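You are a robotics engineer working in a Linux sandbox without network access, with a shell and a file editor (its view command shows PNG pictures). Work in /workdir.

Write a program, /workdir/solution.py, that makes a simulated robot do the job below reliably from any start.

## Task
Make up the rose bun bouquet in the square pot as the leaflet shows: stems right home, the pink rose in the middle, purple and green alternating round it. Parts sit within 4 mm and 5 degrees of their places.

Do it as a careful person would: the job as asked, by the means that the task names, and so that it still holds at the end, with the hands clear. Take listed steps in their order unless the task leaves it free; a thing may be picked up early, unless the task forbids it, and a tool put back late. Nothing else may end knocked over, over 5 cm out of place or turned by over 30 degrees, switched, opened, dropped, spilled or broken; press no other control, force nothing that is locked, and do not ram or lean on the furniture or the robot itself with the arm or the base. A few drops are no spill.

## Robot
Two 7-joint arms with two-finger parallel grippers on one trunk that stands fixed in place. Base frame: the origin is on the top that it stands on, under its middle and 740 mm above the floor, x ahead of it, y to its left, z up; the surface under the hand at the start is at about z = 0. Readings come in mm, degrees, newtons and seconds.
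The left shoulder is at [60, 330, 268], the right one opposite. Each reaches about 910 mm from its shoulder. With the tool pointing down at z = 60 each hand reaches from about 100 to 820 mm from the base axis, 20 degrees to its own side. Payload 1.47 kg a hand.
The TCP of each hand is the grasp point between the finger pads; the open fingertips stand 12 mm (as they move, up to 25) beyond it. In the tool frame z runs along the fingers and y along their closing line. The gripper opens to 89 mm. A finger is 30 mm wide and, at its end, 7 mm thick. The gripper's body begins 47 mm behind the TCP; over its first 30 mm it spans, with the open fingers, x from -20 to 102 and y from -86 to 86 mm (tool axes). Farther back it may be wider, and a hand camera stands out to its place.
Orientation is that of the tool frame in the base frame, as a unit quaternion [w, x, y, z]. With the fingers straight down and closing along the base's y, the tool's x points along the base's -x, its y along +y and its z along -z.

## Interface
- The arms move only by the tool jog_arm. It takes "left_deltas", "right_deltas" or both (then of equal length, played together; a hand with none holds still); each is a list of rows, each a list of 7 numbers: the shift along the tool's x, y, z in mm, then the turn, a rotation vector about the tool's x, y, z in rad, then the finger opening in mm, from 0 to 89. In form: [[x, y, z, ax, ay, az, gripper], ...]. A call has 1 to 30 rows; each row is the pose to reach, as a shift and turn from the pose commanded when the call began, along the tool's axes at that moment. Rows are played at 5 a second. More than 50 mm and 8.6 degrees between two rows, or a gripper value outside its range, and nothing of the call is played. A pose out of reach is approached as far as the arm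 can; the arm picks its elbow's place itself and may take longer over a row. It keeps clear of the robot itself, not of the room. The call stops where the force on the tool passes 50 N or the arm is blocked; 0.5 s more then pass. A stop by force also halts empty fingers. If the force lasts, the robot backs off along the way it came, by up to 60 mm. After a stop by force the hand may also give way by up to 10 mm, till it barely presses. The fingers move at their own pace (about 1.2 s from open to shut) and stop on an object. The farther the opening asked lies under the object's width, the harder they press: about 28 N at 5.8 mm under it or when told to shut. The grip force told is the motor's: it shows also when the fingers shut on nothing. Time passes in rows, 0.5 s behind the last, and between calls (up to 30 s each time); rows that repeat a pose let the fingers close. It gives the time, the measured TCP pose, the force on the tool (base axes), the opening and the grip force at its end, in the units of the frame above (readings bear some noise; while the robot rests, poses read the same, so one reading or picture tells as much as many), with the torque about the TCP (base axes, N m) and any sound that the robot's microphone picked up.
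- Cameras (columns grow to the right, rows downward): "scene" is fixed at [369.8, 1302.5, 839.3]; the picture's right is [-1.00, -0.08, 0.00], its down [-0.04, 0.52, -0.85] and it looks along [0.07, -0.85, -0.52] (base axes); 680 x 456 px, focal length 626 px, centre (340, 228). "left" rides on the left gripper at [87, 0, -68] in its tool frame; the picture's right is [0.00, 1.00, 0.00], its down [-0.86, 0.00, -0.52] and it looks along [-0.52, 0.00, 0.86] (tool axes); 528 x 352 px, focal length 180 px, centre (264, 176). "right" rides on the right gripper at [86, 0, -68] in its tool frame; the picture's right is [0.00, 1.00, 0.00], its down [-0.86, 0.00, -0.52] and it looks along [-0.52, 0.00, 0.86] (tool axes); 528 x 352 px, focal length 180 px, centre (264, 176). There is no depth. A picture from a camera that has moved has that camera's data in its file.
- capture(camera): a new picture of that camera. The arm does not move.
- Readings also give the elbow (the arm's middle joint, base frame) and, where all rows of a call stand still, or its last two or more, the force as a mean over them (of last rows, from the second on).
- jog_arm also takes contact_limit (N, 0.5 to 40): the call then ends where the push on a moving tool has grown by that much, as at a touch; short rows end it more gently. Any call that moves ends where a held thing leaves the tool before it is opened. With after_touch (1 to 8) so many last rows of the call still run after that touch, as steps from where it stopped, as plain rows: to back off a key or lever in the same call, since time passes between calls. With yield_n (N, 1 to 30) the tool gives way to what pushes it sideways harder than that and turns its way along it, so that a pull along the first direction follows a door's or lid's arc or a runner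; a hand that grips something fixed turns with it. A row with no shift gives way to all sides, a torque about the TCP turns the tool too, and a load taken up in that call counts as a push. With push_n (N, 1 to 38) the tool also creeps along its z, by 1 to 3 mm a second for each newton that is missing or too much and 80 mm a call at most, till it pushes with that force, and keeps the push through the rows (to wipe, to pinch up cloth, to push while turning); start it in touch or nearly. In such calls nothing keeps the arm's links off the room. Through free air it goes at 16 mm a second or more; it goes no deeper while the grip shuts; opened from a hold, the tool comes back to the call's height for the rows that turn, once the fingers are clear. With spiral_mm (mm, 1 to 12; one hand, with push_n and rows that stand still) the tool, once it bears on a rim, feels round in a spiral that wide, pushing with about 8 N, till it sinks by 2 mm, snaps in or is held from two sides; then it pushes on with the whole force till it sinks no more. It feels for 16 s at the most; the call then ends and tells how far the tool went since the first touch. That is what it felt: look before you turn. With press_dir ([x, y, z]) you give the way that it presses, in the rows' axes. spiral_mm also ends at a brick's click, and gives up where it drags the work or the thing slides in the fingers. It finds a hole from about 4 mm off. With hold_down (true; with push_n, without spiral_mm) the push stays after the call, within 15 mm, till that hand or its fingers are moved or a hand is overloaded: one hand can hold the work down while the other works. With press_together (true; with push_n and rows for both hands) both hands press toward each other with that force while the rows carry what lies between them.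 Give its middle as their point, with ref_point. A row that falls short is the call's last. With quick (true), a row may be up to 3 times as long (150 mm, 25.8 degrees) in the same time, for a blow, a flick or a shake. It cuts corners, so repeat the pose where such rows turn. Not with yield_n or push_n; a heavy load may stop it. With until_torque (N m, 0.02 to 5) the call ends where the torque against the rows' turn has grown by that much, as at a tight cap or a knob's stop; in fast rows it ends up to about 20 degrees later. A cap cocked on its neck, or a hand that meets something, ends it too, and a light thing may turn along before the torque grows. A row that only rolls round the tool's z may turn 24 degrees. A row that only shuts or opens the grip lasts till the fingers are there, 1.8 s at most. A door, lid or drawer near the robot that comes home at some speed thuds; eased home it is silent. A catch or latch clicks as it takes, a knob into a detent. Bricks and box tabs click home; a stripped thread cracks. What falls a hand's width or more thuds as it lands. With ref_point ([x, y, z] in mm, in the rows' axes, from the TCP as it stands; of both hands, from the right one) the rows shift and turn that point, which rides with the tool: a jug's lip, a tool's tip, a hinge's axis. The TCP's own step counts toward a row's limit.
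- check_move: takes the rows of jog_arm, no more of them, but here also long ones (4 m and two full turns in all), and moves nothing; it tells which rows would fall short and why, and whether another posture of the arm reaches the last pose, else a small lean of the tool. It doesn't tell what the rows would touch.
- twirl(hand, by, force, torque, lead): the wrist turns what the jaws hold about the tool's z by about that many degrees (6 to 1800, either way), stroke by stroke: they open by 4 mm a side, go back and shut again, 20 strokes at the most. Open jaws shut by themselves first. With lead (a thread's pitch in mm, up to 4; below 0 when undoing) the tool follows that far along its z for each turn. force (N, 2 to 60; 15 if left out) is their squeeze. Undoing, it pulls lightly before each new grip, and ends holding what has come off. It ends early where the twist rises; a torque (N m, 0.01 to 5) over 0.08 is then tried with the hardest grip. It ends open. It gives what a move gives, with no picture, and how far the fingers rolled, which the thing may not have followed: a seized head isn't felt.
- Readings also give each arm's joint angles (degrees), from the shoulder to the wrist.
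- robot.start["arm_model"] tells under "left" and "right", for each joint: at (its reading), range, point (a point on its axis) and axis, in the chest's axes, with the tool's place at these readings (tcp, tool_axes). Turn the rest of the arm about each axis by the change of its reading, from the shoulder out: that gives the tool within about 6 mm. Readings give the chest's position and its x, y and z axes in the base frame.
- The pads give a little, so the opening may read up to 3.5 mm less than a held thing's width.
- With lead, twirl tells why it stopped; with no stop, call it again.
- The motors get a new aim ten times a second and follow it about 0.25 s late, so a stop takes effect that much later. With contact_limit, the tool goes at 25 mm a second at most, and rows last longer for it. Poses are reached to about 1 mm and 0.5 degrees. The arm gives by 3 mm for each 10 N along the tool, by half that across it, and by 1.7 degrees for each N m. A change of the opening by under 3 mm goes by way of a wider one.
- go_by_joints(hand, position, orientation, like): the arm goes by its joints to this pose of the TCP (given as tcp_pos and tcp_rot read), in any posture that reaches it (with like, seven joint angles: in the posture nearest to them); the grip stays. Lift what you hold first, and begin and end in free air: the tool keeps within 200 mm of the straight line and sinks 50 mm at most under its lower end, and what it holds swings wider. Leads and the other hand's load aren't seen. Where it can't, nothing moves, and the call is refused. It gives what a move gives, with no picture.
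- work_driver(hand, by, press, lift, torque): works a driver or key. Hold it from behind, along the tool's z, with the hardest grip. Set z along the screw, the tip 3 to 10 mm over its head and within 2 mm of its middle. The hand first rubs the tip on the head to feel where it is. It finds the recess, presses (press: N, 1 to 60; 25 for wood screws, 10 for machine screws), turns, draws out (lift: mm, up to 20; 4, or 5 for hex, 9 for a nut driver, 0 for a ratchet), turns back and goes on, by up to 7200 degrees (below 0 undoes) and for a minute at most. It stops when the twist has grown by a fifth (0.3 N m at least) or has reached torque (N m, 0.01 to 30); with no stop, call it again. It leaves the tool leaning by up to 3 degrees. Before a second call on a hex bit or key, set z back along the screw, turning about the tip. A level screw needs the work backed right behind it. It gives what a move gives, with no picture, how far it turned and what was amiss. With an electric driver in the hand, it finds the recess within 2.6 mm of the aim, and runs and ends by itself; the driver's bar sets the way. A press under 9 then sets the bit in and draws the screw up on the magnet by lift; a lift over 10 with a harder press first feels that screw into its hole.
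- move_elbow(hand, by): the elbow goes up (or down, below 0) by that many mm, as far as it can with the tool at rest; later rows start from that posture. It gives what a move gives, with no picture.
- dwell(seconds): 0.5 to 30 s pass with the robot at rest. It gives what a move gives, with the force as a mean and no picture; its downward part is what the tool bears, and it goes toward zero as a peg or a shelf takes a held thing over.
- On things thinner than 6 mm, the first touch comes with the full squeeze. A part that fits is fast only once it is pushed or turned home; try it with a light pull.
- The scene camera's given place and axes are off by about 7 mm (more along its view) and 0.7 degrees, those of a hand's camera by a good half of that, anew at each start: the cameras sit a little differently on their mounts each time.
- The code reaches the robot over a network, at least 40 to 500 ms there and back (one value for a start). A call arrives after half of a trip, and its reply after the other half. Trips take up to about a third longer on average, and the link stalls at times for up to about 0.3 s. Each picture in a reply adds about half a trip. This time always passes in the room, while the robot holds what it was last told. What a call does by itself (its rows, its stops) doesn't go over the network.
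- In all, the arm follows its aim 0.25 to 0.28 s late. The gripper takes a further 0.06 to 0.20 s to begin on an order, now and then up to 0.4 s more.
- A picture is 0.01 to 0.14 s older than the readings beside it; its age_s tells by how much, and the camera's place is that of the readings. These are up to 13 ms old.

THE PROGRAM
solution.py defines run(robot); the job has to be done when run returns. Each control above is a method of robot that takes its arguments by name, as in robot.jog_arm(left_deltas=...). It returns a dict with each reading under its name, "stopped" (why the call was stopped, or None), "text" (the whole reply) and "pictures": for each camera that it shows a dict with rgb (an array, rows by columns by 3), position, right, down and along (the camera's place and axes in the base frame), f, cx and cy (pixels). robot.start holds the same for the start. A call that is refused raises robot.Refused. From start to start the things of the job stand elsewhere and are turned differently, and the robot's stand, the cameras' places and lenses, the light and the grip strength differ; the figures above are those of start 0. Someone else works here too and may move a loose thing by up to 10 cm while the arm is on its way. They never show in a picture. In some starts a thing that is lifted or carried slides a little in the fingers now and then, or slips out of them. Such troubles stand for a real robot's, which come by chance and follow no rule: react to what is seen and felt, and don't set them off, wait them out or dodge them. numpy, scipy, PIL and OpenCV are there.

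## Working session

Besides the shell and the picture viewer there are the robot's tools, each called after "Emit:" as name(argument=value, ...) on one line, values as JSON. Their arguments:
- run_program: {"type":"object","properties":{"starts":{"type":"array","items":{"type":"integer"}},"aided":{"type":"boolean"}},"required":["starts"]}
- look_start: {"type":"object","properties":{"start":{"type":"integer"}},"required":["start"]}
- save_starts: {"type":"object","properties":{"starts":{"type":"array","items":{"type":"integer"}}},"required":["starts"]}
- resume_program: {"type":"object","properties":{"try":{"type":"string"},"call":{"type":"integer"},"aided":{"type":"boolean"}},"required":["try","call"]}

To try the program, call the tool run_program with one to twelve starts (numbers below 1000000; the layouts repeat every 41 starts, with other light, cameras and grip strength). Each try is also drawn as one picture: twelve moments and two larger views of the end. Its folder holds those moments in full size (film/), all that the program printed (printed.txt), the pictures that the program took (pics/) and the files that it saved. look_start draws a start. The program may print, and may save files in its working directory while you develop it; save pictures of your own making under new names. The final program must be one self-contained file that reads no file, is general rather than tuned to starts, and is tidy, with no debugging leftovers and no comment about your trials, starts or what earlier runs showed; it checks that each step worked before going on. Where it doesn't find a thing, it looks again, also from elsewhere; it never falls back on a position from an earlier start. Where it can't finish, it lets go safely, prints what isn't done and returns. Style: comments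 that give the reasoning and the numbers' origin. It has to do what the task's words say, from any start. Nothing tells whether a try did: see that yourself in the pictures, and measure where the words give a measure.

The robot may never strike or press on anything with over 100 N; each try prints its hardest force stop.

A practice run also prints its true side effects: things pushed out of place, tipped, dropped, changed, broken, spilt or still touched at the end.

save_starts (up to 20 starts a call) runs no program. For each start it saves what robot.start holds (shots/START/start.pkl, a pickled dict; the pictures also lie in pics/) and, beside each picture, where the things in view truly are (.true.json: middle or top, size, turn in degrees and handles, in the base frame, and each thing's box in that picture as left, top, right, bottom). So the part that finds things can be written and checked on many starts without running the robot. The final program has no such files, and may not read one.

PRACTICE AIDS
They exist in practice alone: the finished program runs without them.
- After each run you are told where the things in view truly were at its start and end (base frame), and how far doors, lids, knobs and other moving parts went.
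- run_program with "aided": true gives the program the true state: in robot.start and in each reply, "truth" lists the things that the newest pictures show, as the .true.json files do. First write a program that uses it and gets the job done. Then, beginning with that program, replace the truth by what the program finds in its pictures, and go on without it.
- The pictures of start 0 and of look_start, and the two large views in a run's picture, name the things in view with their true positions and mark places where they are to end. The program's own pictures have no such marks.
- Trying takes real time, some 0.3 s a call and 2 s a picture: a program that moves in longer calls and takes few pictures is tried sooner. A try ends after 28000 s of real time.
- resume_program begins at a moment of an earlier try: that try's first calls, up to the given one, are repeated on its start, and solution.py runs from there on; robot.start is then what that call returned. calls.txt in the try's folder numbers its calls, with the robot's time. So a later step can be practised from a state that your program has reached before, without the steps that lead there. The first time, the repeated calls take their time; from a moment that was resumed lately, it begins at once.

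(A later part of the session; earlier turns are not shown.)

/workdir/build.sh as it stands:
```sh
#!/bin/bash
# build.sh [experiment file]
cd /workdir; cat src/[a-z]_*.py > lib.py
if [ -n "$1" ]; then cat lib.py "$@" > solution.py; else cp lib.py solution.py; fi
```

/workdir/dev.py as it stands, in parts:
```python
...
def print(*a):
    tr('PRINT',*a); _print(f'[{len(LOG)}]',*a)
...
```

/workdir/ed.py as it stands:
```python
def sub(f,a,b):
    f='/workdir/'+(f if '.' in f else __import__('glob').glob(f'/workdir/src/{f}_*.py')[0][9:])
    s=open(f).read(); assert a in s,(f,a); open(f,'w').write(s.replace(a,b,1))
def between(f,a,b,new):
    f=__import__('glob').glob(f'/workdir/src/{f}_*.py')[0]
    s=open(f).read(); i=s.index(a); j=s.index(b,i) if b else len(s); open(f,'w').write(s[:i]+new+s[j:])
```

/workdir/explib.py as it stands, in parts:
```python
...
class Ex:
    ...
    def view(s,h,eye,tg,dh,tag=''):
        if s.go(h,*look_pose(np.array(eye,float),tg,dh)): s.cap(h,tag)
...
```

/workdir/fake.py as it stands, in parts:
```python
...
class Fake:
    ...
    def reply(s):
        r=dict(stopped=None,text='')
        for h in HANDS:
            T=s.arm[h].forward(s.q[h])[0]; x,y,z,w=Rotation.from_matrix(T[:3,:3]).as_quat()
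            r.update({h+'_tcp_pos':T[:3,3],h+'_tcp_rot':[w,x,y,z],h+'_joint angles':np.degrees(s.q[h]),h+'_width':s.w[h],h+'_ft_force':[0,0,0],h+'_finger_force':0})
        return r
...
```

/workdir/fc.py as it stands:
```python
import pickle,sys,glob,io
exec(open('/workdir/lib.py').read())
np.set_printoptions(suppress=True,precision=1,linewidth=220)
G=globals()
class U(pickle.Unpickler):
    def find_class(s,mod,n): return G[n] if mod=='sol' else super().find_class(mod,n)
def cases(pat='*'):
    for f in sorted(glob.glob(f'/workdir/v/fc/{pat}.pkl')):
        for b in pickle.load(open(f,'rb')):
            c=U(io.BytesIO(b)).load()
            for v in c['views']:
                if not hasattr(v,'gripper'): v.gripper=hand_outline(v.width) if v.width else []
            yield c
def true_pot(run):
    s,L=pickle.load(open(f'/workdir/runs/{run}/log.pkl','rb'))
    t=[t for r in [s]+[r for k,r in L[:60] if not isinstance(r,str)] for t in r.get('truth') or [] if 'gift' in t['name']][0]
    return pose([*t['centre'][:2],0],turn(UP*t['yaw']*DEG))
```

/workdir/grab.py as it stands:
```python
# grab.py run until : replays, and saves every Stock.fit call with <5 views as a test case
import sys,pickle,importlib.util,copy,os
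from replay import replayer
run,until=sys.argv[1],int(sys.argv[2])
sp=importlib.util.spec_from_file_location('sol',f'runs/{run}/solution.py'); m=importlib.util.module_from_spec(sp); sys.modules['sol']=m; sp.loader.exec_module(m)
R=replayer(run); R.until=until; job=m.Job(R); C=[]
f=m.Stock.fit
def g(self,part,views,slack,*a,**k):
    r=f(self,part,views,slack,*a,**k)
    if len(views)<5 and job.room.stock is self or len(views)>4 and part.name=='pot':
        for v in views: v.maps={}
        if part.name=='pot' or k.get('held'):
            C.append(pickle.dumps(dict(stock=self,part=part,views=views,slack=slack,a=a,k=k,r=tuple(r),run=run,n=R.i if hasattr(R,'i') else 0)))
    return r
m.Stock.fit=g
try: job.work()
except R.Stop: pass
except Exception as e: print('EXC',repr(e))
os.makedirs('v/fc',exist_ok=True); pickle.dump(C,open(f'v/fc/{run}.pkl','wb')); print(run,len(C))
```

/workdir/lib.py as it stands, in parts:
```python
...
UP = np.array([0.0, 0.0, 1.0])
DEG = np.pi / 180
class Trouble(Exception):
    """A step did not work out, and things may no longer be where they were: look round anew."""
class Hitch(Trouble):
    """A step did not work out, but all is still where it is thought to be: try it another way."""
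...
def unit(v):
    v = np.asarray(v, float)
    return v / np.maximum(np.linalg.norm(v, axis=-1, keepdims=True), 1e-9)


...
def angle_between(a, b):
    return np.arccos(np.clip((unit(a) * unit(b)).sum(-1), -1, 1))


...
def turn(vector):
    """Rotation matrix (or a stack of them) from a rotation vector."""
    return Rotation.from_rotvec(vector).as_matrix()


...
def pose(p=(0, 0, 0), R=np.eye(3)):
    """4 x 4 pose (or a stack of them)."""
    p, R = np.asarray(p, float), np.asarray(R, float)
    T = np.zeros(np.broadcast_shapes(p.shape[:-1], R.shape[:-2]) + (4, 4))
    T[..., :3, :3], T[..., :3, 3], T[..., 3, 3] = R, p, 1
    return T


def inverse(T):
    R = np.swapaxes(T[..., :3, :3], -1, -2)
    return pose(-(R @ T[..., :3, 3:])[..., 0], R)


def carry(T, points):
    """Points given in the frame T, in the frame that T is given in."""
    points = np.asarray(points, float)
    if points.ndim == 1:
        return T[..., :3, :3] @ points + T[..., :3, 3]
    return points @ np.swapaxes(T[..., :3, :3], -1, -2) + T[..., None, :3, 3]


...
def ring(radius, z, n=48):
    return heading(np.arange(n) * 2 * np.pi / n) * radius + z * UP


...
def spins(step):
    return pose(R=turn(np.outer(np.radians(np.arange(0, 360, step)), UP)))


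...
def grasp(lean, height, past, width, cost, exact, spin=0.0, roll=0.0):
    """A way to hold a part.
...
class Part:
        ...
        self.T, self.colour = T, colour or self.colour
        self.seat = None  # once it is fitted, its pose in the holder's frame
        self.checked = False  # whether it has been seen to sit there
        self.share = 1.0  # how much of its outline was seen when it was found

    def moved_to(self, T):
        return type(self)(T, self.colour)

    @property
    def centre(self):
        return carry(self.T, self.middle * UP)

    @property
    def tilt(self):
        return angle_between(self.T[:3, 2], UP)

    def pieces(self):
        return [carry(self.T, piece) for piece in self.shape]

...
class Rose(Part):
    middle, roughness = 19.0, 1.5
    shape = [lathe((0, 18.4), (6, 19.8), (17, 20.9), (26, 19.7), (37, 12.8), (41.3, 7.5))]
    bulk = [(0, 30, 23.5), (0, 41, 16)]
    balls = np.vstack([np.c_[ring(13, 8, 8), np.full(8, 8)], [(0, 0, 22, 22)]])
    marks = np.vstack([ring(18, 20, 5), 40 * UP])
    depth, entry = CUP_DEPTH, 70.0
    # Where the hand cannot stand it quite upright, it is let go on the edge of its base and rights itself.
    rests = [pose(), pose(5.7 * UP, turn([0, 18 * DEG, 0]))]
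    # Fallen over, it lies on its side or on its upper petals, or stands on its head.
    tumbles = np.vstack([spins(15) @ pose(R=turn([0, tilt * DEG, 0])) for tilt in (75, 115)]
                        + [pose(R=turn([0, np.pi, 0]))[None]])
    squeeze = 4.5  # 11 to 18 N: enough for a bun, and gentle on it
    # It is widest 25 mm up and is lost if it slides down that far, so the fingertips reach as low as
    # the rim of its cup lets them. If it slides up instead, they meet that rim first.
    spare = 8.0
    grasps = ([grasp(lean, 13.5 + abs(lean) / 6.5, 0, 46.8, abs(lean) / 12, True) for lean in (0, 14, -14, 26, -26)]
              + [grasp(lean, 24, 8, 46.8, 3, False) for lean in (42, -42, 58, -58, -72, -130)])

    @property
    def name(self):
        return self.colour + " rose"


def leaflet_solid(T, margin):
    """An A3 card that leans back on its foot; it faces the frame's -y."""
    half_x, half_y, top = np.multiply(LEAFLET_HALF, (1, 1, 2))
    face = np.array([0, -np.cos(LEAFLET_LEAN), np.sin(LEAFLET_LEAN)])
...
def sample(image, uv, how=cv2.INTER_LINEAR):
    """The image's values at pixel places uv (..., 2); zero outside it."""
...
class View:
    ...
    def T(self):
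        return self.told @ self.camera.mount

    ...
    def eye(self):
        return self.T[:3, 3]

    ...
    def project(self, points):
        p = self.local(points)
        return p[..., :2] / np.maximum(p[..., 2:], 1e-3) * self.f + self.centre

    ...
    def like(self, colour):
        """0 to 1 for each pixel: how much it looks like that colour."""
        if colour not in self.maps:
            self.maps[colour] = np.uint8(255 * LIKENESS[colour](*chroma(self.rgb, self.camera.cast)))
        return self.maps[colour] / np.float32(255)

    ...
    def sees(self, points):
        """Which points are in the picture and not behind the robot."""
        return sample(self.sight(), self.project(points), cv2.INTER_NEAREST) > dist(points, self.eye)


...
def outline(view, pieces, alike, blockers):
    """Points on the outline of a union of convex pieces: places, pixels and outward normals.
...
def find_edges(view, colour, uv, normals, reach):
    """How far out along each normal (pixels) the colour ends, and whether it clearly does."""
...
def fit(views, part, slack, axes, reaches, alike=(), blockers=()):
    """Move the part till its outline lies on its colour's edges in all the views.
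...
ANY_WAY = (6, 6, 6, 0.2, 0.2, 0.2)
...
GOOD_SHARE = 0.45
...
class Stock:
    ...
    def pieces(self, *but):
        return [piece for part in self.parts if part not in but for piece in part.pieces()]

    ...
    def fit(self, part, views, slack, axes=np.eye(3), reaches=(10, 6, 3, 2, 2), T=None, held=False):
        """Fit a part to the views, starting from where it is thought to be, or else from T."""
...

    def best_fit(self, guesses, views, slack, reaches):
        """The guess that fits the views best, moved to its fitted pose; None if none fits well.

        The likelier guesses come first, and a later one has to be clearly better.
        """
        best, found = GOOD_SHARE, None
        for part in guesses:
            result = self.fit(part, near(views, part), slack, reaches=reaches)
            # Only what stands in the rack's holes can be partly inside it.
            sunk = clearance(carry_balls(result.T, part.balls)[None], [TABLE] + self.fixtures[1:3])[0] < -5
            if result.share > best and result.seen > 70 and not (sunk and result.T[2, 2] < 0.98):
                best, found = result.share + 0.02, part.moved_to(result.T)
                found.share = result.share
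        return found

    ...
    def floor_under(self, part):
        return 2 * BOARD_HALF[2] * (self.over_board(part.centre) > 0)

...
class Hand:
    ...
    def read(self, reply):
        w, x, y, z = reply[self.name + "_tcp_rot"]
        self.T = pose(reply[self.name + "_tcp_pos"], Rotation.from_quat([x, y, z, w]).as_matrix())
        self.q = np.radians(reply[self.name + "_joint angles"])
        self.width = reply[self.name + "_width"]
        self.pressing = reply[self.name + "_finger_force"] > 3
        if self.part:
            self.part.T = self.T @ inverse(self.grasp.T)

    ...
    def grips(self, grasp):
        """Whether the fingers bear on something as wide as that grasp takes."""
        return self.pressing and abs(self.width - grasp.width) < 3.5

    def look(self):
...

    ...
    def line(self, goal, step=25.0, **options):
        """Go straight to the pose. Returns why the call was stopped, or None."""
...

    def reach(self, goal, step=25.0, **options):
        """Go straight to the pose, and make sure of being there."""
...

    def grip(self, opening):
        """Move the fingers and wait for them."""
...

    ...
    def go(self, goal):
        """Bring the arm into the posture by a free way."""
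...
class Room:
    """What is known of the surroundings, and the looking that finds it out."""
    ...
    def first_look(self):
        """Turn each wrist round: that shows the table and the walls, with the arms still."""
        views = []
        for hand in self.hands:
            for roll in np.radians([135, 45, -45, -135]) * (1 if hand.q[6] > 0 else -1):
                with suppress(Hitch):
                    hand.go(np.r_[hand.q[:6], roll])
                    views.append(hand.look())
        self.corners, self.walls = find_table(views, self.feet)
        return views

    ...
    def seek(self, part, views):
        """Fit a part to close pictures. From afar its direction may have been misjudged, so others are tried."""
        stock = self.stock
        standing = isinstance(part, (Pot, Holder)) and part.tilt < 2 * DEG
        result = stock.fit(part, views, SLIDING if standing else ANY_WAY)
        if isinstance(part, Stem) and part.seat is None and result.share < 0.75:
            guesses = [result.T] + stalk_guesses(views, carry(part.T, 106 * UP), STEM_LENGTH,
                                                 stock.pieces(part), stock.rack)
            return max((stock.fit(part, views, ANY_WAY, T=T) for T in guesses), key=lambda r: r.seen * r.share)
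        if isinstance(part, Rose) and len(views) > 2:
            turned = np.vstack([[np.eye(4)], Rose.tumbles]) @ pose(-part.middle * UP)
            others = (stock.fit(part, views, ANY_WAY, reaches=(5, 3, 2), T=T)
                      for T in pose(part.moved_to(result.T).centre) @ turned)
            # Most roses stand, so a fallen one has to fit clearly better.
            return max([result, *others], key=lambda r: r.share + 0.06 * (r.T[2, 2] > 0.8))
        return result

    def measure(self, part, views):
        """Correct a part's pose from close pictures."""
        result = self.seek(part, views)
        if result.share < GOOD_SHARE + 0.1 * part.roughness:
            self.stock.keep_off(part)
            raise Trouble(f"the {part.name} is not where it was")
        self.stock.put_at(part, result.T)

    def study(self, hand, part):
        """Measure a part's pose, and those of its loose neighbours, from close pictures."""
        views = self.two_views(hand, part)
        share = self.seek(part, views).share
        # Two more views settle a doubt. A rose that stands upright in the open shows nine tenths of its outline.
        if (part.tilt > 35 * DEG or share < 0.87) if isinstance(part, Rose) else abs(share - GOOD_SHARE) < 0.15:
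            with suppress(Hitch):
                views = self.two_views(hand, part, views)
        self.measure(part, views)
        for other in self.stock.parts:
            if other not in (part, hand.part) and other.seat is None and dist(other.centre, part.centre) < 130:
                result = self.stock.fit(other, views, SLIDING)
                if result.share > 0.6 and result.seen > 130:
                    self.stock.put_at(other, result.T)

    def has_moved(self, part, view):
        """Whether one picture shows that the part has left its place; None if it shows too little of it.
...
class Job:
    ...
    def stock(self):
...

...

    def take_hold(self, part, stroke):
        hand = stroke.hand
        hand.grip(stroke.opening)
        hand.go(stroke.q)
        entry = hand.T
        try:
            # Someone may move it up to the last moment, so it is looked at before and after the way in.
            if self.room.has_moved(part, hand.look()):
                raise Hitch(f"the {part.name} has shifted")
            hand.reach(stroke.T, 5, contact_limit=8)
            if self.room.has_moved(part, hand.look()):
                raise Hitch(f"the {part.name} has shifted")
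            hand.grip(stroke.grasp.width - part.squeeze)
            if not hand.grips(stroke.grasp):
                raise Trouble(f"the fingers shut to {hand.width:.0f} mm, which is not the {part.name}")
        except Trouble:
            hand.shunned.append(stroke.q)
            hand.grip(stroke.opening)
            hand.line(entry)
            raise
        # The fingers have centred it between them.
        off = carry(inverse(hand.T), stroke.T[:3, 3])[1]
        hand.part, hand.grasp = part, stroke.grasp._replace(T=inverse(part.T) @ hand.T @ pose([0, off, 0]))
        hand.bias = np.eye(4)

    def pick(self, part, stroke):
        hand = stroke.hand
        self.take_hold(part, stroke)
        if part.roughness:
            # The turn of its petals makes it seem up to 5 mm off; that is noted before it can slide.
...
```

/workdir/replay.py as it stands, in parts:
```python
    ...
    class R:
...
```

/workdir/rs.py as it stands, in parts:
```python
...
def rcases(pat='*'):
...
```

View /workdir/v/a.png

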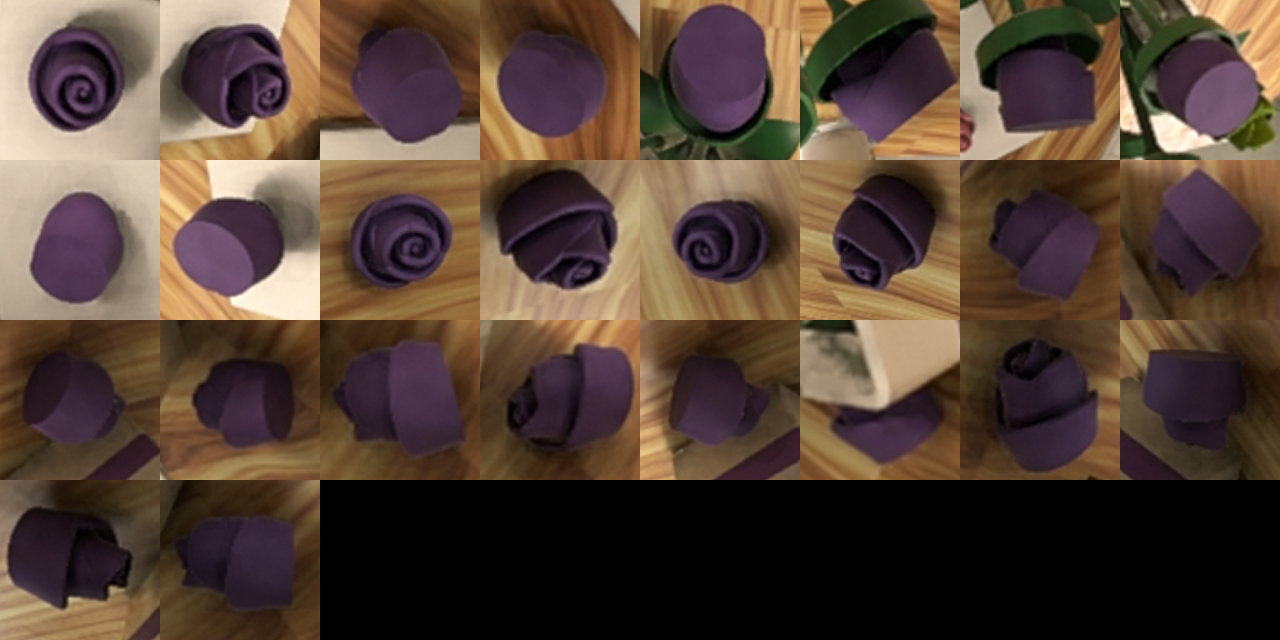

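```bash
cd /workdir && cat > rs2.py <<'E'
from rs import *
crown=np.vstack([ring(4,40,8),ring(8,39,12),ring(12,36,16)]); smooth=np.vstack([ring(5,0,6),ring(12,0,12),ring(19.5,5,16),ring(20.5,11,16)])
def creases(views,T,pts):
    P=carry(T,pts); N=unit(P-carry(T,19*UP)); o=[]
    for v in views:
        f=((unit(v.eye-P)*N).sum(1)>0.5)&v.sees(P)
        o+=list(sample(v.like('dot'),v.project(P[f])))
    return (np.mean(o) if o else np.nan),len(o)
def axis(t):
    return t['tilt']
for c in rcases(sys.argv[1]):
    st,part,views,t=c['stock'],c['part'],c['views'],c['truth']
    if not t: continue
    r=st.fit(part,views,ANY_WAY); C=part.moved_to(r.T).centre
    turned=np.vstack([[np.eye(4)],Rose.tumbles])@pose(-part.middle*UP)
    if len(sys.argv)>2 : turned=turned[:1]
    R=[st.fit(part,views,ANY_WAY,reaches=(5,3,2),T=T) for T in pose(C)@turned]
    def d(r):
        p=part.moved_to(r.T); a=r.T[:3,2]
        return f"[{r.share:.2f} t{np.degrees(p.tilt):.0f} az{np.degrees(np.arctan2(a[1],a[0])):.0f} low{p.pieces()[0][:,2].min()-st.floor_under(p):.0f} cr{creases(views,r.T,crown)[0]:.2f}/{creases(views,r.T,crown)[1]} sm{creases(views,r.T,smooth)[0]:.2f}]"
    print(c['n'],part.colour,len(views),'true',t['tilt'],t['yaw'],'UP',d(R[0]),'|',*[d(x) for x in sorted(R[1:],key=lambda r:-r.share)[:3]],'| HEAD',d(R[-1]),flush=True)
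E
OMP_NUM_THREADS=1 python3 rs2.py 019_start25 | cut -c1-330; ls v/rs
```

```text
327 green 2 true 0 108.0 UP [0.97 t1 az12 low-1 cr0.22/53 smnan] | [0.88 t179 az-176 low-10 crnan/0 sm0.11] [0.87 t114 az16 low-6 cr0.00/11 sm0.19] [0.87 t114 az30 low-6 cr0.00/11 sm0.20] | HEAD [0.88 t179 az-176 low-10 crnan/0 sm0.11]
355 green 2 true 0 -32.0 UP [0.93 t1 az-68 low1 cr0.16/52 smnan] | [0.90 t115 az105 low-6 cr0.00/7 sm0.21] [0.85 t179 az151 low-8 crnan/0 sm0.13] [0.82 t116 az91 low-5 cr0.00/6 sm0.06] | HEAD [0.85 t179 az151 low-8 crnan/0 sm0.13]
385 purple 2 true 0 38.0 UP [0.98 t0 az53 low0 cr0.25/58 smnan] | [0.90 t179 az-128 low-10 crnan/0 sm0.21] [0.80 t76 az-135 low-5 cr0.04/29 sm0.20] [0.78 t115 az-90 low-6 cr0.00/4 sm0.23] | HEAD [0.90 t179 az-128 low-10 crnan/0 sm0.21]
550 purple 2 true 166 31.0 UP [0.90 t1 az-79 low10 cr0.00/53 smnan] | [0.96 t75 az15 low3 cr0.00/24 sm0.00] [0.96 t178 az101 low-1 crnan/0 sm0.00] [0.91 t75 az29 low3 cr0.00/24 sm0.00] | HEAD [0.96 t178 az101 low-1 crnan/0 sm0.00]
597 purple 4 true 144 -9.0 UP [0.68 t1 az99 low160 cr0.00/75 sm0.00] | [0.75 t115 az-104 low155 cr0.00/21 sm0.01] [0.74 t116 az59 low156 cr0.03/9 sm0.00] [0.73 t117 az46 low155 cr0.20/8 sm0.01] | HEAD [0.63 t179 az-50 low154 crnan/0 sm0.02]
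604 purple 2 true 144 -9.0 UP [0.94 t1 az-127 low159 cr0.00/53 smnan] | [1.00 t115 az14 low157 cr0.11/2 sm0.00] [0.95 t74 az-135 low152 cr0.00/27 sm0.01] [0.95 t115 az90 low154 crnan/0 sm0.01] | HEAD [0.94 t179 az42 low148 crnan/0 sm0.02]
625 purple 2 true 166 1.0 UP [0.99 t2 az-90 low10 cr0.00/49 smnan] | [0.97 t179 az72 low-0 crnan/0 sm0.00] [0.90 t74 az74 low4 cr0.00/19 sm0.01] [0.90 t115 az90 low8 crnan/0 sm0.00] | HEAD [0.97 t179 az72 low-0 crnan/0 sm0.00]
720 purple 2 true 0 172.0 UP [0.79 t1 az172 low-0 cr0.21/52 smnan] | [0.75 t179 az29 low-10 crnan/0 sm0.14] [0.68 t76 az74 low-5 cr0.32/3 sm0.12] [0.68 t77 az-90 low-7 cr0.16/33 sm0.21] | HEAD [0.75 t179 az29 low-10 crnan/0 sm0.14]
727 purple 4 true 0 172.0 UP [0.78 t0 az180 low0 cr0.23/99 smnan] | [0.70 t179 az34 low-8 crnan/0 sm0.15] [0.65 t114 az-89 low-5 cr0.00/25 sm0.18] [0.64 t76 az75 low-4 cr0.40/6 sm0.07] | HEAD [0.70 t179 az34 low-8 crnan/0 sm0.15]
759 purple 2 true 77 -83.0 UP [0.72 t1 az-178 low8 cr0.01/63 smnan] | [0.89 t76 az-166 low1 cr0.00/5 sm0.00] [0.85 t76 az-178 low1 cr0.00/6 sm0.00] [0.81 t114 az-165 low0 crnan/0 sm0.00] | HEAD [0.63 t179 az11 low-3 crnan/0 sm0.03]
764 purple 4 true 77 -83.0 UP [0.74 t1 az-106 low6 cr0.02/91 sm0.03] | [0.93 t76 az-167 low1 cr0.00/5 sm0.01] [0.89 t76 az-177 low1 cr0.00/6 sm0.01] [0.86 t113 az-165 low1 crnan/0 sm0.01] | HEAD [0.76 t179 az-3 low-3 crnan/0 sm0.02]
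769 purple 2 true 77 -83.0 UP [0.79 t1 az-8 low4 cr0.01/35 smnan] | [0.93 t76 az-166 low1 cr0.00/4 sm0.00] [0.90 t75 az-179 low1 crnan/0 sm0.00] [0.90 t114 az-179 low1 crnan/0 sm0.01] | HEAD [0.80 t179 az166 low-5 crnan/0 sm0.01]
775 purple 4 true 77 -83.0 UP [0.75 t1 az-49 low5 cr0.02/76 sm0.02] | [0.92 t76 az-166 low2 cr0.09/8 sm0.01] [0.90 t76 az-178 low1 cr0.13/6 sm0.01] [0.86 t76 az-152 low2 cr0.00/12 sm0.01] | HEAD [0.73 t179 az-124 low-2 crnan/0 sm0.02]
780 purple 2 true 77 -83.0 UP [0.56 t0 az-120 low7 cr0.03/53 smnan] | [0.83 t76 az-166 low2 cr0.04/8 sm0.00] [0.79 t76 az-178 low2 cr0.03/6 sm0.00] [0.74 t116 az31 low4 crnan/0 sm0.01] | HEAD [0.61 t179 az-30 low3 crnan/0 sm0.01]
786 purple 4 true 77 -83.0 UP [0.68 t1 az-79 low5 cr0.06/83 sm0.04] | [0.86 t76 az-166 low2 cr0.16/44 sm0.00] [0.81 t76 az-177 low2 cr0.12/37 sm0.00] [0.80 t75 az-152 low2 cr0.17/50 sm0.00] | HEAD [0.72 t180 az-130 low-3 crnan/0 sm0.04]
838 purple 2 true 77 -83.0 UP [0.59 t1 az-50 low10 cr0.04/66 smnan] | [0.87 t76 az-165 low-0 cr0.20/16 sm0.00] [0.78 t77 az-177 low-0 cr0.17/13 sm0.00] [0.75 t74 az-153 low-1 cr0.18/18 sm0.00] | HEAD [0.60 t179 az176 low-0 crnan/0 sm0.04]
844 purple 4 true 77 -83.0 UP [0.53 t2 az-71 low9 cr0.05/101 sm0.00] | [0.80 t76 az-166 low1 cr0.15/20 sm0.00] [0.74 t76 az-176 low1 cr0.15/20 sm0.00] [0.71 t74 az-153 low0 cr0.13/22 sm0.00] | HEAD [0.55 t179 az164 low-3 crnan/0 sm0.04]
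849 purple 2 true 77 -83.0 UP [0.57 t0 az172 low5 cr0.03/41 sm0.36] | [0.77 t75 az-166 low2 cr0.00/8 sm0.00] [0.76 t76 az-179 low2 cr0.00/6 sm0.00] [0.71 t116 az75 low4 crnan/0 sm0.10] | HEAD [0.59 t179 az-90 low-1 crnan/0 sm0.01]
855 purple 4 true 77 -83.0 UP [0.64 t1 az-34 low7 cr0.05/86 sm0.03] | [0.84 t75 az-166 low1 cr0.14/34 sm0.00] [0.80 t75 az-177 low2 cr0.15/27 sm0.00] [0.76 t74 az-153 low1 cr0.12/44 sm0.00] | HEAD [0.70 t179 az136 low-3 crnan/0 sm0.06]
860 purple 2 true 77 -83.0 UP [0.50 t1 az162 low6 cr0.01/51 sm0.00] | [0.80 t76 az-165 low1 cr0.00/4 sm0.00] [0.75 t75 az44 low0 cr0.00/35 sm0.04] [0.72 t75 az-152 low1 cr0.08/5 sm0.00] | HEAD [0.53 t179 az3 low-3 crnan/0 sm0.00]
867 purple 4 true 77 -83.0 UP [0.42 t1 az-139 low3 cr0.05/78 sm0.08] | [0.72 t76 az-165 low1 cr0.27/33 sm0.00] [0.70 t76 az-153 low1 cr0.14/37 sm0.00] [0.65 t76 az-178 low1 cr0.16/25 sm0.00] | HEAD [0.48 t179 az53 low-3 crnan/0 sm0.06]
919 purple 2 true 77 -83.0 UP [0.69 t2 az-50 low8 cr0.06/57 smnan] | [0.84 t76 az-165 low0 cr0.22/25 sm0.00] [0.78 t75 az-153 low1 cr0.24/28 sm0.00] [0.74 t75 az-177 low-0 cr0.20/21 sm0.00] | HEAD [0.60 t179 az124 low-2 crnan/0 sm0.06]
925 purple 4 true 77 -83.0 UP [0.51 t2 az-42 low9 cr0.06/99 sm0.00] | [0.72 t76 az-165 low1 cr0.14/40 sm0.00] [0.68 t76 az-177 low1 cr0.15/34 sm0.00] [0.68 t75 az-153 low1 cr0.16/50 sm0.00] | HEAD [0.52 t178 az116 low-2 crnan/0 sm0.07]
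931 purple 2 true 77 -83.0 UP [0.57 t0 az-11 low12 cr0.06/39 sm0.00] | [0.76 t76 az-166 low1 cr0.20/24 sm0.00] [0.72 t76 az-178 low2 cr0.18/21 sm0.00] [0.68 t75 az-152 low2 cr0.20/29 sm0.00] | HEAD [0.54 t179 az-137 low-1 crnan/0 sm0.06]
937 purple 4 true 77 -83.0 UP [0.59 t2 az-19 low5 cr0.04/96 smnan] | [0.87 t76 az-167 low1 cr0.18/24 sm0.00] [0.86 t76 az-174 low1 cr0.17/23 sm0.00] [0.76 t76 az-156 low1 cr0.19/27 sm0.00] | HEAD [0.64 t179 az124 low-4 crnan/0 sm0.04]
943 purple 2 true 77 -83.0 UP [0.55 t1 az-93 low4 cr0.01/49 sm0.23] | [0.72 t76 az-165 low2 cr0.28/7 sm0.00] [0.72 t76 az-152 low2 cr0.13/8 sm0.00] [0.66 t75 az-15 low1 cr0.00/31 sm0.00] | HEAD [0.59 t180 az103 low-2 crnan/0 sm0.04]
949 purple 4 true 77 -83.0 UP [0.53 t1 az-74 low11 cr0.04/94 sm0.28] | [0.75 t76 az-153 low2 cr0.28/39 sm0.00] [0.73 t74 az-164 low1 cr0.38/37 sm0.00] [0.68 t75 az-177 low1 cr0.34/28 sm0.00] | HEAD [0.57 t179 az92 low-2 crnan/0 sm0.08]
1006 purple 2 true 77 -83.0 UP [0.48 t1 az-52 low16 cr0.03/45 smnan] | [0.74 t76 az-166 low1 cr0.13/17 sm0.00] [0.63 t75 az-152 low2 cr0.18/19 sm0.00] [0.61 t74 az-30 low2 cr0.00/34 sm0.26] | HEAD [0.46 t179 az85 low6 crnan/0 sm0.06]
1012 purple 4 true 77 -83.0 UP [0.50 t1 az-60 low12 cr0.03/93 sm0.04] | [0.73 t74 az-164 low1 cr0.12/29 sm0.00] [0.68 t75 az-153 low1 cr0.13/36 sm0.00] [0.64 t77 az-177 low2 cr0.15/20 sm0.00] | HEAD [0.50 t178 az150 low2 crnan/0 sm0.06]
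1017 purple 2 true 77 -83.0 UP [0.72 t1 az-112 low5 cr0.10/56 smnan] | [0.85 t76 az-164 low1 cr0.23/34 sm0.00] [0.83 t75 az-152 low1 cr0.20/35 sm0.00] [0.81 t114 az-165 low1 cr0.38/10 sm0.05] | HEAD [0.65 t180 az-34 low-3 crnan/0 sm0.10]
1023 purple 4 true 77 -83.0 UP [0.54 t2 az-97 low6 cr0.06/91 sm0.01] | [0.78 t77 az-166 low2 cr0.16/41 sm0.00] [0.74 t77 az-175 low1 cr0.20/33 sm0.00] [0.72 t75 az-153 low2 cr0.15/50 sm0.00] | HEAD [0.58 t178 az155 low-2 crnan/0 sm0.07]
1029 purple 2 true 77 -83.0 UP [0.53 t0 az-114 low6 cr0.01/50 sm0.07] | [0.85 t76 az-166 low0 cr0.00/3 sm0.00] [0.78 t115 az-179 low1 crnan/0 sm0.02] [0.76 t75 az-151 low0 cr0.00/6 sm0.00] | HEAD [0.56 t179 az70 low-4 crnan/0 sm0.00]
1036 purple 4 true 77 -83.0 UP [0.41 t1 az-129 low3 cr0.06/95 sm0.24] | [0.63 t76 az-165 low1 cr0.15/45 sm0.00] [0.61 t75 az-151 low1 cr0.12/51 sm0.00] [0.57 t115 az-179 low0 cr0.38/10 sm0.04] | HEAD [0.42 t179 az59 low-4 crnan/0 sm0.04]
019_start25.pkl
```

```bash
cd /workdir && ps aux | grep grabs | head -3; cat v/g0.txt | tail -2; grep -h -A0 'jog_arm' runs/019_start1[1-9]/trace.txt | grep -E ' w 4[0-9]' | sed 's/.* w //; s/\[.*//' | awk '{print $1,$2}' | sort -n | uniq | awk 'NR%4==0' | tr '\n' ';'; python3 - <<'E'
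from ed import *
between('c','''    # Where the hand cannot stand it quite''','    @property\n    def name','''    # Where the hand cannot stand it quite upright, it is let go on the edge of its base and rights itself.
    # A hand turns it by a quarter turn at the most, so from its head it goes onto its side first.
    rests = [pose(), pose(5.7 * UP, turn([0, 18 * DEG, 0])), pose([-19, 0, 24], turn([0, 95 * DEG, 0]))]
    # Fallen over, it lies on its side or on its upper petals, or stands on its head.
    tumbles = np.vstack([spins(15) @ pose(R=turn([0, tilt * DEG, 0])) for tilt in (75, 115)]
                        + [pose(R=turn([0, np.pi, 0]))[None]])
    # Dark creases run between the petals of its crown; its base and the petal round that are smooth.
    crown = np.vstack([ring(4, 40, 8), ring(8, 39, 12), ring(12, 36, 16)])
    smooth = np.vstack([ring(5, 0, 6), ring(12, 0, 12), ring(19.5, 5, 16), ring(20.5, 11, 16)])
    squeeze = 4.5  # 11 to 18 N: enough for a bun, and gentle on it
    # It is widest 25 mm up and is lost if it slides down that far, so the fingertips reach as low as
    # the rim of its cup lets them. If it slides up instead, they meet that rim first.
    spare = 8.0
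    grasps = ([grasp(lean, 13.5 + abs(lean) / 6.5, 0, 46.8, abs(lean) / 12, True) for lean in (0, 14, -14, 26, -26)]
              + [grasp(lean, 24, 8, 46.8, 3, False) for lean in (42, -42, 58, -58, -72, 128, -145)]
              # Where it lies hemmed in, any way across it will do to get it out.
              + [grasp(90, 20, 8, 42 if roll % 90 == 0 else 46, 8, False, roll=roll)
                 for roll in (0, 45, 90, 135, 180, -135, -90, -45)])

''')
sub('c','42 if roll % 90 == 0 else 46','43 if abs(roll) == 90 else 46.8')
sub('g','''    def best_fit(self''','''    def rose_credit(self, rose, views):
        """What speaks for a rose's pose besides its outline, in the units of a fit's share.

        It rests on what is under it, and shows its creases where its crown is: they darken about a fifth of that.
        """
        def creases(points, unseen):
            points = carry(rose.T, points)
            dark = [value for view in views for value in sample(view.like("dot"), view.project(
                points[view.sees(points) & (angle_between(view.eye - points, points - rose.centre) < 60 * DEG)]))]
            return min(np.mean(dark), 0.2) if len(dark) >= 15 else unseen

        height = rose.pieces()[0][:, 2].min() - self.floor_under(rose)
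        resting = 0.015 * (10 - min(abs(height), 10)) if height < 20 else 0.15
        return resting + creases(rose.crown, 0.08) - creases(rose.smooth, 0)

    def best_fit(self''')
sub('j','''            # Most roses stand, so a fallen one has to fit clearly better.
            return max([result, *others], key=lambda r: r.share + 0.06 * (r.T[2, 2] > 0.8))''','''            return max([result, *others], key=lambda r: r.share + stock.rose_credit(part.moved_to(r.T), views))''')
between('j','        share = self.seek(part, views).share','            with suppress(Hitch):','''        result = self.seek(part, views)
        in_doubt = abs(result.share - GOOD_SHARE) < 0.15
        if isinstance(part, Rose):
            # One that stands upright in the open shows nine tenths of its outline, and has a credit of 0.3.
            in_doubt = (part.tilt > 35 * DEG or result.share < 0.87
                        or self.stock.rose_credit(part.moved_to(result.T), views) < 0.22)
        if in_doubt:
''')
E
./build.sh; cat > rs3.py <<'E'
from rs import *
class R: pass
for c in rcases(sys.argv[1]):
    st,part,views,t=c['stock'],c['part'],c['views'],c['truth']
    if not t: continue
    room=Room.__new__(Room); room.stock=st
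    r=room.seek(part,views); p=part.moved_to(r.T)
    r2=room.seek(part,views*2) if len(views)==2 and c['n']<700 else r
    print(c['n'],part.colour,len(views),'true',t['tilt'],f'share {r.share:.2f} credit {st.rose_credit(p,views):.2f} tilt {np.degrees(p.tilt):.0f} -> {np.degrees(part.moved_to(r2.T).tilt):.0f}',flush=True)
E
OMP_NUM_THREADS=1 python3 rs3.py '*'
```

```text
agent     9012  0.0  0.0   4320  2652 ?        S    03:31   0:00 grep grabs
46.9 11.4;47.1 11.5;47.2 12.3;47.4 16.1;47.7 16.2;47.7 16.9;47.8 15.3;48.0 16.2;48.0 18.0;48.1 16.6;48.2 21.7;48.4 16.2;48.5 16.4;48.6 16.7;327 green 2 true 0 share 0.97 credit 0.34 tilt 1 -> 2
355 green 2 true 0 share 0.93 credit 0.29 tilt 1 -> 1
385 purple 2 true 0 share 0.98 credit 0.35 tilt 1 -> 1
550 purple 2 true 166 share 0.90 credit 0.01 tilt 2 -> 177
597 purple 4 true 144 share 0.74 credit 0.23 tilt 116 -> 116
604 purple 2 true 144 share 0.94 credit 0.15 tilt 23 -> 114
625 purple 2 true 166 share 0.99 credit 0.00 tilt 2 -> 178
720 purple 2 true 0 share 0.77 credit 0.34 tilt 1 -> 1
727 purple 4 true 0 share 0.78 credit 0.34 tilt 0 -> 0
759 purple 2 true 77 share 0.71 credit 0.04 tilt 1 -> 1
764 purple 4 true 77 share 0.93 credit 0.20 tilt 76 -> 76
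769 purple 2 true 77 share 0.93 credit 0.21 tilt 77 -> 77
775 purple 4 true 77 share 0.93 credit 0.20 tilt 77 -> 77
780 purple 2 true 77 share 0.79 credit 0.19 tilt 77 -> 77
786 purple 4 true 77 share 0.86 credit 0.28 tilt 76 -> 76
838 purple 2 true 77 share 0.59 credit 0.04 tilt 2 -> 2
844 purple 4 true 77 share 0.80 credit 0.29 tilt 76 -> 76
849 purple 2 true 77 share 0.77 credit 0.21 tilt 76 -> 76
855 purple 4 true 77 share 0.84 credit 0.28 tilt 75 -> 75
860 purple 2 true 77 share 0.81 credit 0.22 tilt 76 -> 76
867 purple 4 true 77 share 0.72 credit 0.33 tilt 76 -> 76
919 purple 2 true 77 share 0.68 credit 0.08 tilt 3 -> 3
925 purple 4 true 77 share 0.72 credit 0.27 tilt 76 -> 76
931 purple 2 true 77 share 0.77 credit 0.33 tilt 76 -> 76
937 purple 4 true 77 share 0.87 credit 0.31 tilt 76 -> 76
943 purple 2 true 77 share 0.72 credit 0.20 tilt 77 -> 77
949 purple 4 true 77 share 0.75 credit 0.32 tilt 76 -> 76
1006 purple 2 true 77 share 0.47 credit 0.03 tilt 1 -> 1
1012 purple 4 true 77 share 0.73 credit 0.25 tilt 74 -> 74
1017 purple 2 true 77 share 0.86 credit 0.34 tilt 75 -> 75
1023 purple 4 true 77 share 0.74 credit 0.33 tilt 77 -> 77
1029 purple 2 true 77 share 0.85 credit 0.23 tilt 76 -> 76
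1036 purple 4 true 77 share 0.66 credit 0.31 tilt 76 -> 76
```

```bash
cd /workdir && python3 - <<'E'
from ed import *
sub('c','43 if abs(roll) == 90 else 46.8','42 if abs(roll) == 90 else 46.8')
sub('h','''        self.pressing = reply[self.name + "_finger_force"] > 3''','''        self.squeeze = reply[self.name + "_finger_force"]''')
sub('h','return self.pressing and abs','return self.squeeze > 3 and abs')
between('m','    def take_hold','        hand.bias = np.eye(4)\n\n','''    def take_hold(self, part, stroke):
        hand, grasp = stroke.hand, stroke.grasp
        hand.grip(stroke.opening)
        hand.go(stroke.q)
        entry = hand.T
        try:
            # Someone may move it up to the last moment, so it is looked at before and after the way in.
            if self.room.has_moved(part, hand.look()):
                raise Hitch(f"the {part.name} has shifted")
            hand.reach(stroke.T, 5, contact_limit=8)
            if self.room.has_moved(part, hand.look()):
                raise Hitch(f"the {part.name} has shifted")
            hand.grip(grasp.width - part.squeeze)
            if part.roughness:
                # How wide it is depends on how its petals lie.
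                if hand.squeeze < 9:
                    hand.grip(hand.opening - 3.5)
                grasp = grasp._replace(width=np.clip(hand.width, grasp.width - 4, grasp.width + 2))
            if not hand.grips(grasp):
                raise Trouble(f"the fingers shut to {hand.width:.0f} mm, which is not the {part.name}")
        except Trouble:
            hand.shunned.append(stroke.q)
            hand.grip(stroke.opening)
            hand.line(entry)
            raise
        # The fingers have centred it between them.
        off = carry(inverse(hand.T), stroke.T[:3, 3])[1]
        hand.part, hand.grasp = part, grasp._replace(T=inverse(part.T) @ hand.T @ pose([0, off, 0]))
''')
E
./build.sh; grep -v '  pic' runs/019_start15/trace.txt | grep -E '^\[3(7[0-9]|8[0-9])\]' | cut -c1-200; OMP_NUM_THREADS=1 python3 grab.py 019_start15 420 | tail -1; cat v/g0.txt | tail -2
```

```text
[371]     fit purple rose 1 H 0.71/110 moved [ 1.  -0.8 -0.4] 0.5 err [ 1.6 -1.5 -0.1] tilt 23.4/23
[371]     fit holder 1 S 0.93/97 moved [-0.3 -0.2  0. ] 0.1 err [ 0.  -0.6 -0.3] tilt 0.0/0
[371] insert 
[374]    jog_arm right [341.4, 184.6, 213.6] F [0.4, -0.5, -0.2] w 48.6 21.8 
[375]     fit purple rose 1 H 0.68/102 moved [10.8 -4.  -2.4] 1.2 err [11.  -4.3 -2.8] tilt 23.7/22
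[375]     fit holder 1 S 0.90/78 moved [-0.6 -0.2  0.1] 0.2 err [-0.3 -0.6 -0.2] tilt 0.0/0
[377]    jog_arm right [334.1, 185.1, 198.1] F [0.0, 0.1, 0.1] w 48.6 21.2 ['stopped in row 7 (right hand): touch']
[379] inspect 
[383]     fit holder 2 S 0.80/210 moved [-0.3 -0.4 -0.1] 0.1 err [ 0.1 -0.7 -0.4] tilt 0.1/0
[383]     fit purple rose 2 A 0.89/122 moved [-4.6  3.   5.3] 0.7 err [-1.8 -0.4  0.9] tilt 22.7/16
[387]     fit holder 4 S 0.88/511 moved [ 0.1  0.1 -0. ] 0.2 err [ 0.3 -0.6 -0.3] tilt 0.2/0
[387]     fit purple rose 4 A 0.83/237 moved [-4.5  3.1  4.8] 1.5 err [-1.6 -0.4  0.4] tilt 21.8/16
[387]     fit purple rose 4 A 0.83/237 moved [-4.5  3.1  4.8] 1.5 err [-1.6 -0.4  0.4] tilt 21.8/16
[387]     fit purple rose 4 A 0.90/242 moved [ 0.4 -0.3  0.3] 1.0 err [-0.8 -1.2  0.9] tilt 1.0/16
[387]     fit purple rose 4 A 0.56/281 moved [ 2.2 -0.1  1.1] 1.1 err [ 2.7 -1.   0.3] tilt 74.3/16
[387]     fit purple rose 4 A 0.61/276 moved [2.5 0.4 0.2] 1.6 err [ 2.9  0.  -0.6] tilt 74.5/16
[387]     fit purple rose 4 A 0.65/269 moved [ 2.   0.7 -1.1] 1.3 err [ 2.2  0.7 -1.9] tilt 74.1/16
[387]     fit purple rose 4 A 0.74/268 moved [ 1.3  0.8 -2.4] 1.7 err [ 1.3  1.2 -3.2] tilt 73.3/16
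[387]     fit purple rose 4 A 0.77/253 moved [ 1.   1.2 -3.4] 0.8 err [ 0.7  1.8 -4.2] tilt 74.3/16
[387]     fit purple rose 4 A 0.76/249 moved [ 0.6  0.8 -4. ] 1.3 err [-0.2  1.6 -4.7] tilt 74.4/16
[387]     fit purple rose 4 A 0.72/249 moved [ 0.5  0.2 -3.7] 1.3 err [-0.7  1.1 -4.5] tilt 74.7/16
[387]     fit purple rose 4 A 0.71/265 moved [ 0.7 -0.1 -3.2] 0.4 err [-1.   0.7 -4. ] tilt 74.8/16
[387]     fit purple rose 4 A 0.63/271 moved [-0.2  0.5 -3. ] 1.9 err [-2.3  1.2 -3.8] tilt 76.4/16
[387]     fit purple rose 4 A 0.54/272 moved [ 0.1 -0.3 -2.2] 0.3 err [-2.3  0.1 -3. ] tilt 75.3/16
[387]     fit purple rose 4 A 0.61/271 moved [ 0.8 -0.6 -0.9] 0.3 err [-1.9 -0.6 -1.7] tilt 74.8/16
[387]     fit purple rose 4 A 0.58/256 moved [ 1.  -0.5 -0.5] 0.7 err [-1.9 -0.9 -1.3] tilt 74.5/16
[387]     fit purple rose 4 A 0.59/247 moved [ 0.  -0.3 -1. ] 0.7 err [-2.9 -1.2 -1.8] tilt 74.7/16
[387]     fit purple rose 4 A 0.60/247 moved [-0.4 -0.7 -2.3] 1.4 err [-3.3 -2.  -3.1] tilt 76.1/16
[387]     fit purple rose 4 A 0.67/247 moved [-0.2 -0.9 -3.3] 2.6 err [-2.9 -2.6 -4.2] tilt 77.3/16
[387]     fit purple rose 4 A 0.73/247 moved [-0.4 -1.6 -4.1] 1.7 err [-2.8 -3.7 -4.9] tilt 76.2/16
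[387]     fit purple rose 4 A 0.71/244 moved [-0.  -2.3 -4.2] 0.8 err [-2.1 -4.7 -5. ] tilt 74.9/16
[387]     fit purple rose 4 A 0.71/248 moved [-0.1 -1.8 -4.6] 0.5 err [-1.7 -4.3 -5.4] tilt 74.9/16
[387]     fit purple rose 4 A 0.65/267 moved [-0.3 -1.  -2.7] 1.1 err [-1.5 -3.6 -3.5] tilt 75.8/16
[387]     fit purple rose 4 A 0.67/278 moved [ 0.3 -1.7 -1.9] 1.5 err [-0.5 -4.3 -2.8] tilt 76.5/16
[387]     fit purple rose 4 A 0.69/277 moved [ 0.7 -1.6 -0.7] 2.2 err [ 0.4 -4.  -1.5] tilt 76.9/16
[387]     fit purple rose 4 A 0.61/281 moved [ 0.2 -0.5 -0. ] 2.9 err [ 0.2 -2.6 -0.9] tilt 77.9/16
[387]     fit purple rose 4 A 0.55/277 moved [ 1.6 -1.3  0.3] 1.0 err [ 1.9 -3.1 -0.5] tilt 75.6/16
[387]     fit purple rose 4 A 0.56/282 moved [ 2.4 -0.9  1.4] 0.8 err [ 2.8 -2.2  0.7] tilt 74.2/16
[387]     fit purple rose 4 A 0.66/263 moved [ 3.4 -0.8 -3.3] 1.8 err [ 3.9 -1.7 -5.3] tilt 113.3/16
[387]     fit purple rose 4 A 0.69/272 moved [ 3.1  0.4 -3.3] 1.0 err [ 3.5 -0.  -5.3] tilt 114.7/16
[387]     fit purple rose 4 A 0.72/270 moved [ 2.3  1.2 -3.5] 1.3 err [ 2.5  1.2 -5.5] tilt 113.8/16
[387]     fit purple rose 4 A 0.75/275 moved [ 2.   1.7 -3.4] 1.1 err [ 2.   2.  -5.4] tilt 114.3/16
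[387]     fit purple rose 4 A 0.64/285 moved [ 0.8  1.  -2.4] 1.2 err [ 0.5  1.6 -4.4] tilt 113.9/16
[387]     fit purple rose 4 A 0.60/269 moved [ 0.2  0.5 -1.6] 1.6 err [-0.5  1.2 -3.6] tilt 113.7/16
[387]     fit purple rose 4 A 0.63/271 moved [ 0.6 -0.5  0.5] 1.2 err [-0.6  0.2 -1.5] tilt 113.9/16
[387]     fit purple rose 4 A 0.70/261 moved [ 1.2 -0.7  1.2] 0.4 err [-0.4  0.  -0.9] tilt 114.7/16
[387]     fit purple rose 4 A 0.62/250 moved [-0.1  0.3 -1.7] 0.6 err [-2.1  0.9 -3.7] tilt 115.6/16
[387]     fit purple rose 4 A 0.65/254 moved [-0.7  0.8 -2. ] 1.8 err [-3.   1.1 -4.1] tilt 116.7/16
[387]     fit purple rose 4 A 0.66/250 moved [-1.2  0.8 -2.2] 1.4 err [-3.8  0.8 -4.2] tilt 116.4/16
[387]     fit purple rose 4 A 0.67/256 moved [-1.4  0.4 -2. ] 1.2 err [-4.2 -0.  -4. ] tilt 116.1/16
[387]     fit purple rose 4 A 0.70/259 moved [-0.7 -0.4 -1.9] 1.3 err [-3.5 -1.3 -4. ] tilt 115.9/16
[387]     fit purple rose 4 A 0.71/265 moved [-1.  -1.  -2.1] 1.2 err [-3.7 -2.2 -4.2] tilt 116.2/16
[387]     fit purple rose 4 A 0.70/275 moved [-0.6 -1.1 -2.3] 1.4 err [-3.2 -2.7 -4.4] tilt 116.3/16
[387]     fit purple rose 4 A 0.66/279 moved [-0.2 -1.3 -2.5] 0.8 err [-2.5 -3.3 -4.5] tilt 114.6/16
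[387]     fit purple rose 4 A 0.70/274 moved [-0.4 -2.7 -3. ] 0.3 err [-2.4 -4.9 -5.1] tilt 115.3/16
[387]     fit purple rose 4 A 0.70/264 moved [-0.2 -3.1 -3.1] 0.5 err [-1.8 -5.6 -5.1] tilt 115.3/16
[387]     fit purple rose 4 A 0.72/266 moved [-0.4 -2.4 -2.4] 0.9 err [-1.6 -4.9 -4.4] tilt 114.2/16
[387]     fit purple rose 4 A 0.67/266 moved [-0.3 -2.  -2. ] 3.0 err [-1.1 -4.4 -3.9] tilt 112.6/16
[387]     fit purple rose 4 A 0.69/254 moved [ 1.1 -2.5 -2.3] 0.7 err [ 0.7 -4.8 -4.4] tilt 114.8/16
[387]     fit purple rose 4 A 0.68/256 moved [ 2.5 -2.8 -2.4] 0.7 err [ 2.4 -4.8 -4.4] tilt 115.4/16
[387]     fit purple rose 4 A 0.66/256 moved [ 3.7 -2.4 -2.2] 1.9 err [ 3.9 -4.1 -4.3] tilt 116.5/16
[387]     fit purple rose 4 A 0.61/271 moved [ 3.6 -1.1 -2.2] 1.2 err [ 4.  -2.4 -4.2] tilt 114.0/16
[387]     fit purple rose 4 A 0.76/250 moved [ 0.1 -0.2 -5.4] 1.0 err [-1.1 -1.1 -8.5] tilt 179.0/16
[387] PRINT Setback: the purple rose does not sit right.
[387] inspect 
[387] plan_transfer -> purple rose [347.2 176.8 178.1] cost 6.3 right 14/47 open 64.8 direct 1.1s
019_start15 69
[0] Setback: there is no way to get a green rose into its place.
015_start0 21
```

```bash
cd /workdir && cat > t14.py <<'E'
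from fc import *
ims=[]
for c in cases('019_start15'):
    p=c['part']
    if p.name!='purple rose' or not 360<c['n']<385: continue
    v=c['views'][0]; r=c['stock'].fit(p,c['views'],c['slack'],*c['a'],**c['k']); T0=c['k']['T']
    print(c['n'],r.share,r.seen,p.moved_to(r.T).centre-p.moved_to(T0).centre)
    uv0=v.project(p.moved_to(T0).centre); k=5; o=uv0-60
    im=cv2.warpAffine(v.rgb[...,::-1],np.array([[1/k,0,o[0]],[0,1/k,o[1]]]),(120*k,120*k),flags=cv2.INTER_CUBIC|cv2.WARP_INVERSE_MAP)
    im=np.uint8(255*(im/255.)**.6)
    for T,col in ((T0,(0,255,0)),(r.T,(0,0,255))):
        pl,uv,n=outline(v,[carry(T,x) for x in p.shape],[],[])
        for a in uv: cv2.circle(im,tuple(((a-o)*k).astype(int).tolist()),1,col,-1)
    pl,uv,n=outline(v,[carry(T0,x) for x in p.shape],[],[]); g,cl=find_edges(v,'purple',uv,n,12)
    for a in (uv+g[:,None]*n)[cl]: cv2.circle(im,tuple(((a-o)*k).astype(int).tolist()),2,(0,255,255),-1)
    ims.append(im); print(v.rgb[int(uv0[1])-40:int(uv0[1])+45:4,int(uv0[0])].T)
cv2.imwrite('v/a.png',np.hstack(ims[:3]))
E
python3 t14.py
```

```text
367 0.7857142857142857 112 [ 0.9 -1.  -0.7]
[[ 73  48  45  46  57  63  36  45  52  59  58  61  65  63  72   3  27  34   3  11  95 127]
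 [ 48  30  27  27  34  43  20  29  32  38  37  38  42  40  50   0  17  26   1   4  82 112]
 [ 23  38  33  35  50  61  34  44  47  54  53  54  59  56  67   2  26  31   3  10  70  89]]
369 0.9017857142857143 112 [-0.6  0.2  0.3]
[[187  63  57  58  65  58  35  43  52  58  59  60  63  63  69  17  32  13   4  14 155 115]
 [171  41  35  36  43  40  21  27  32  37  37  38  40  41  49   8  20   8   2   8 120  71]
 [155  54  46  50  61  56  34  42  49  53  54  55  57  57  64  16  30  12   3  10  77  39]]
373 0.7090909090909091 110 [ 1.  -0.8 -0.4]
[[134  53  52  48  54  55  23  29  39  40  38  43  46  45  39   3  18  11   7  19 166 157]
 [ 97  34  34  30  35  39  12  18  23  24  23  26  28  27  26   1  11   6   4  11 156 146]
 [ 71  41  39  39  49  53  22  29  34  34  32  36  37  37  34   2  14   9   5  15 125 113]]
377 0.6764705882352942 102 [10.8 -4.  -2.4]
[[ 24  52  53  50  47  36   8  20  41  40  41  48  48  49  38   5  26  18   6  24 150 148]
 [ 28  32  32  30  28  24   4  10  24  22  24  29  28  30  24   2  18  11   3  14 138 135]
 [ 15  36  35  35  37  32   7  16  32  31  33  38  37  38  32   3  22  16   5  22 108 101]]
```

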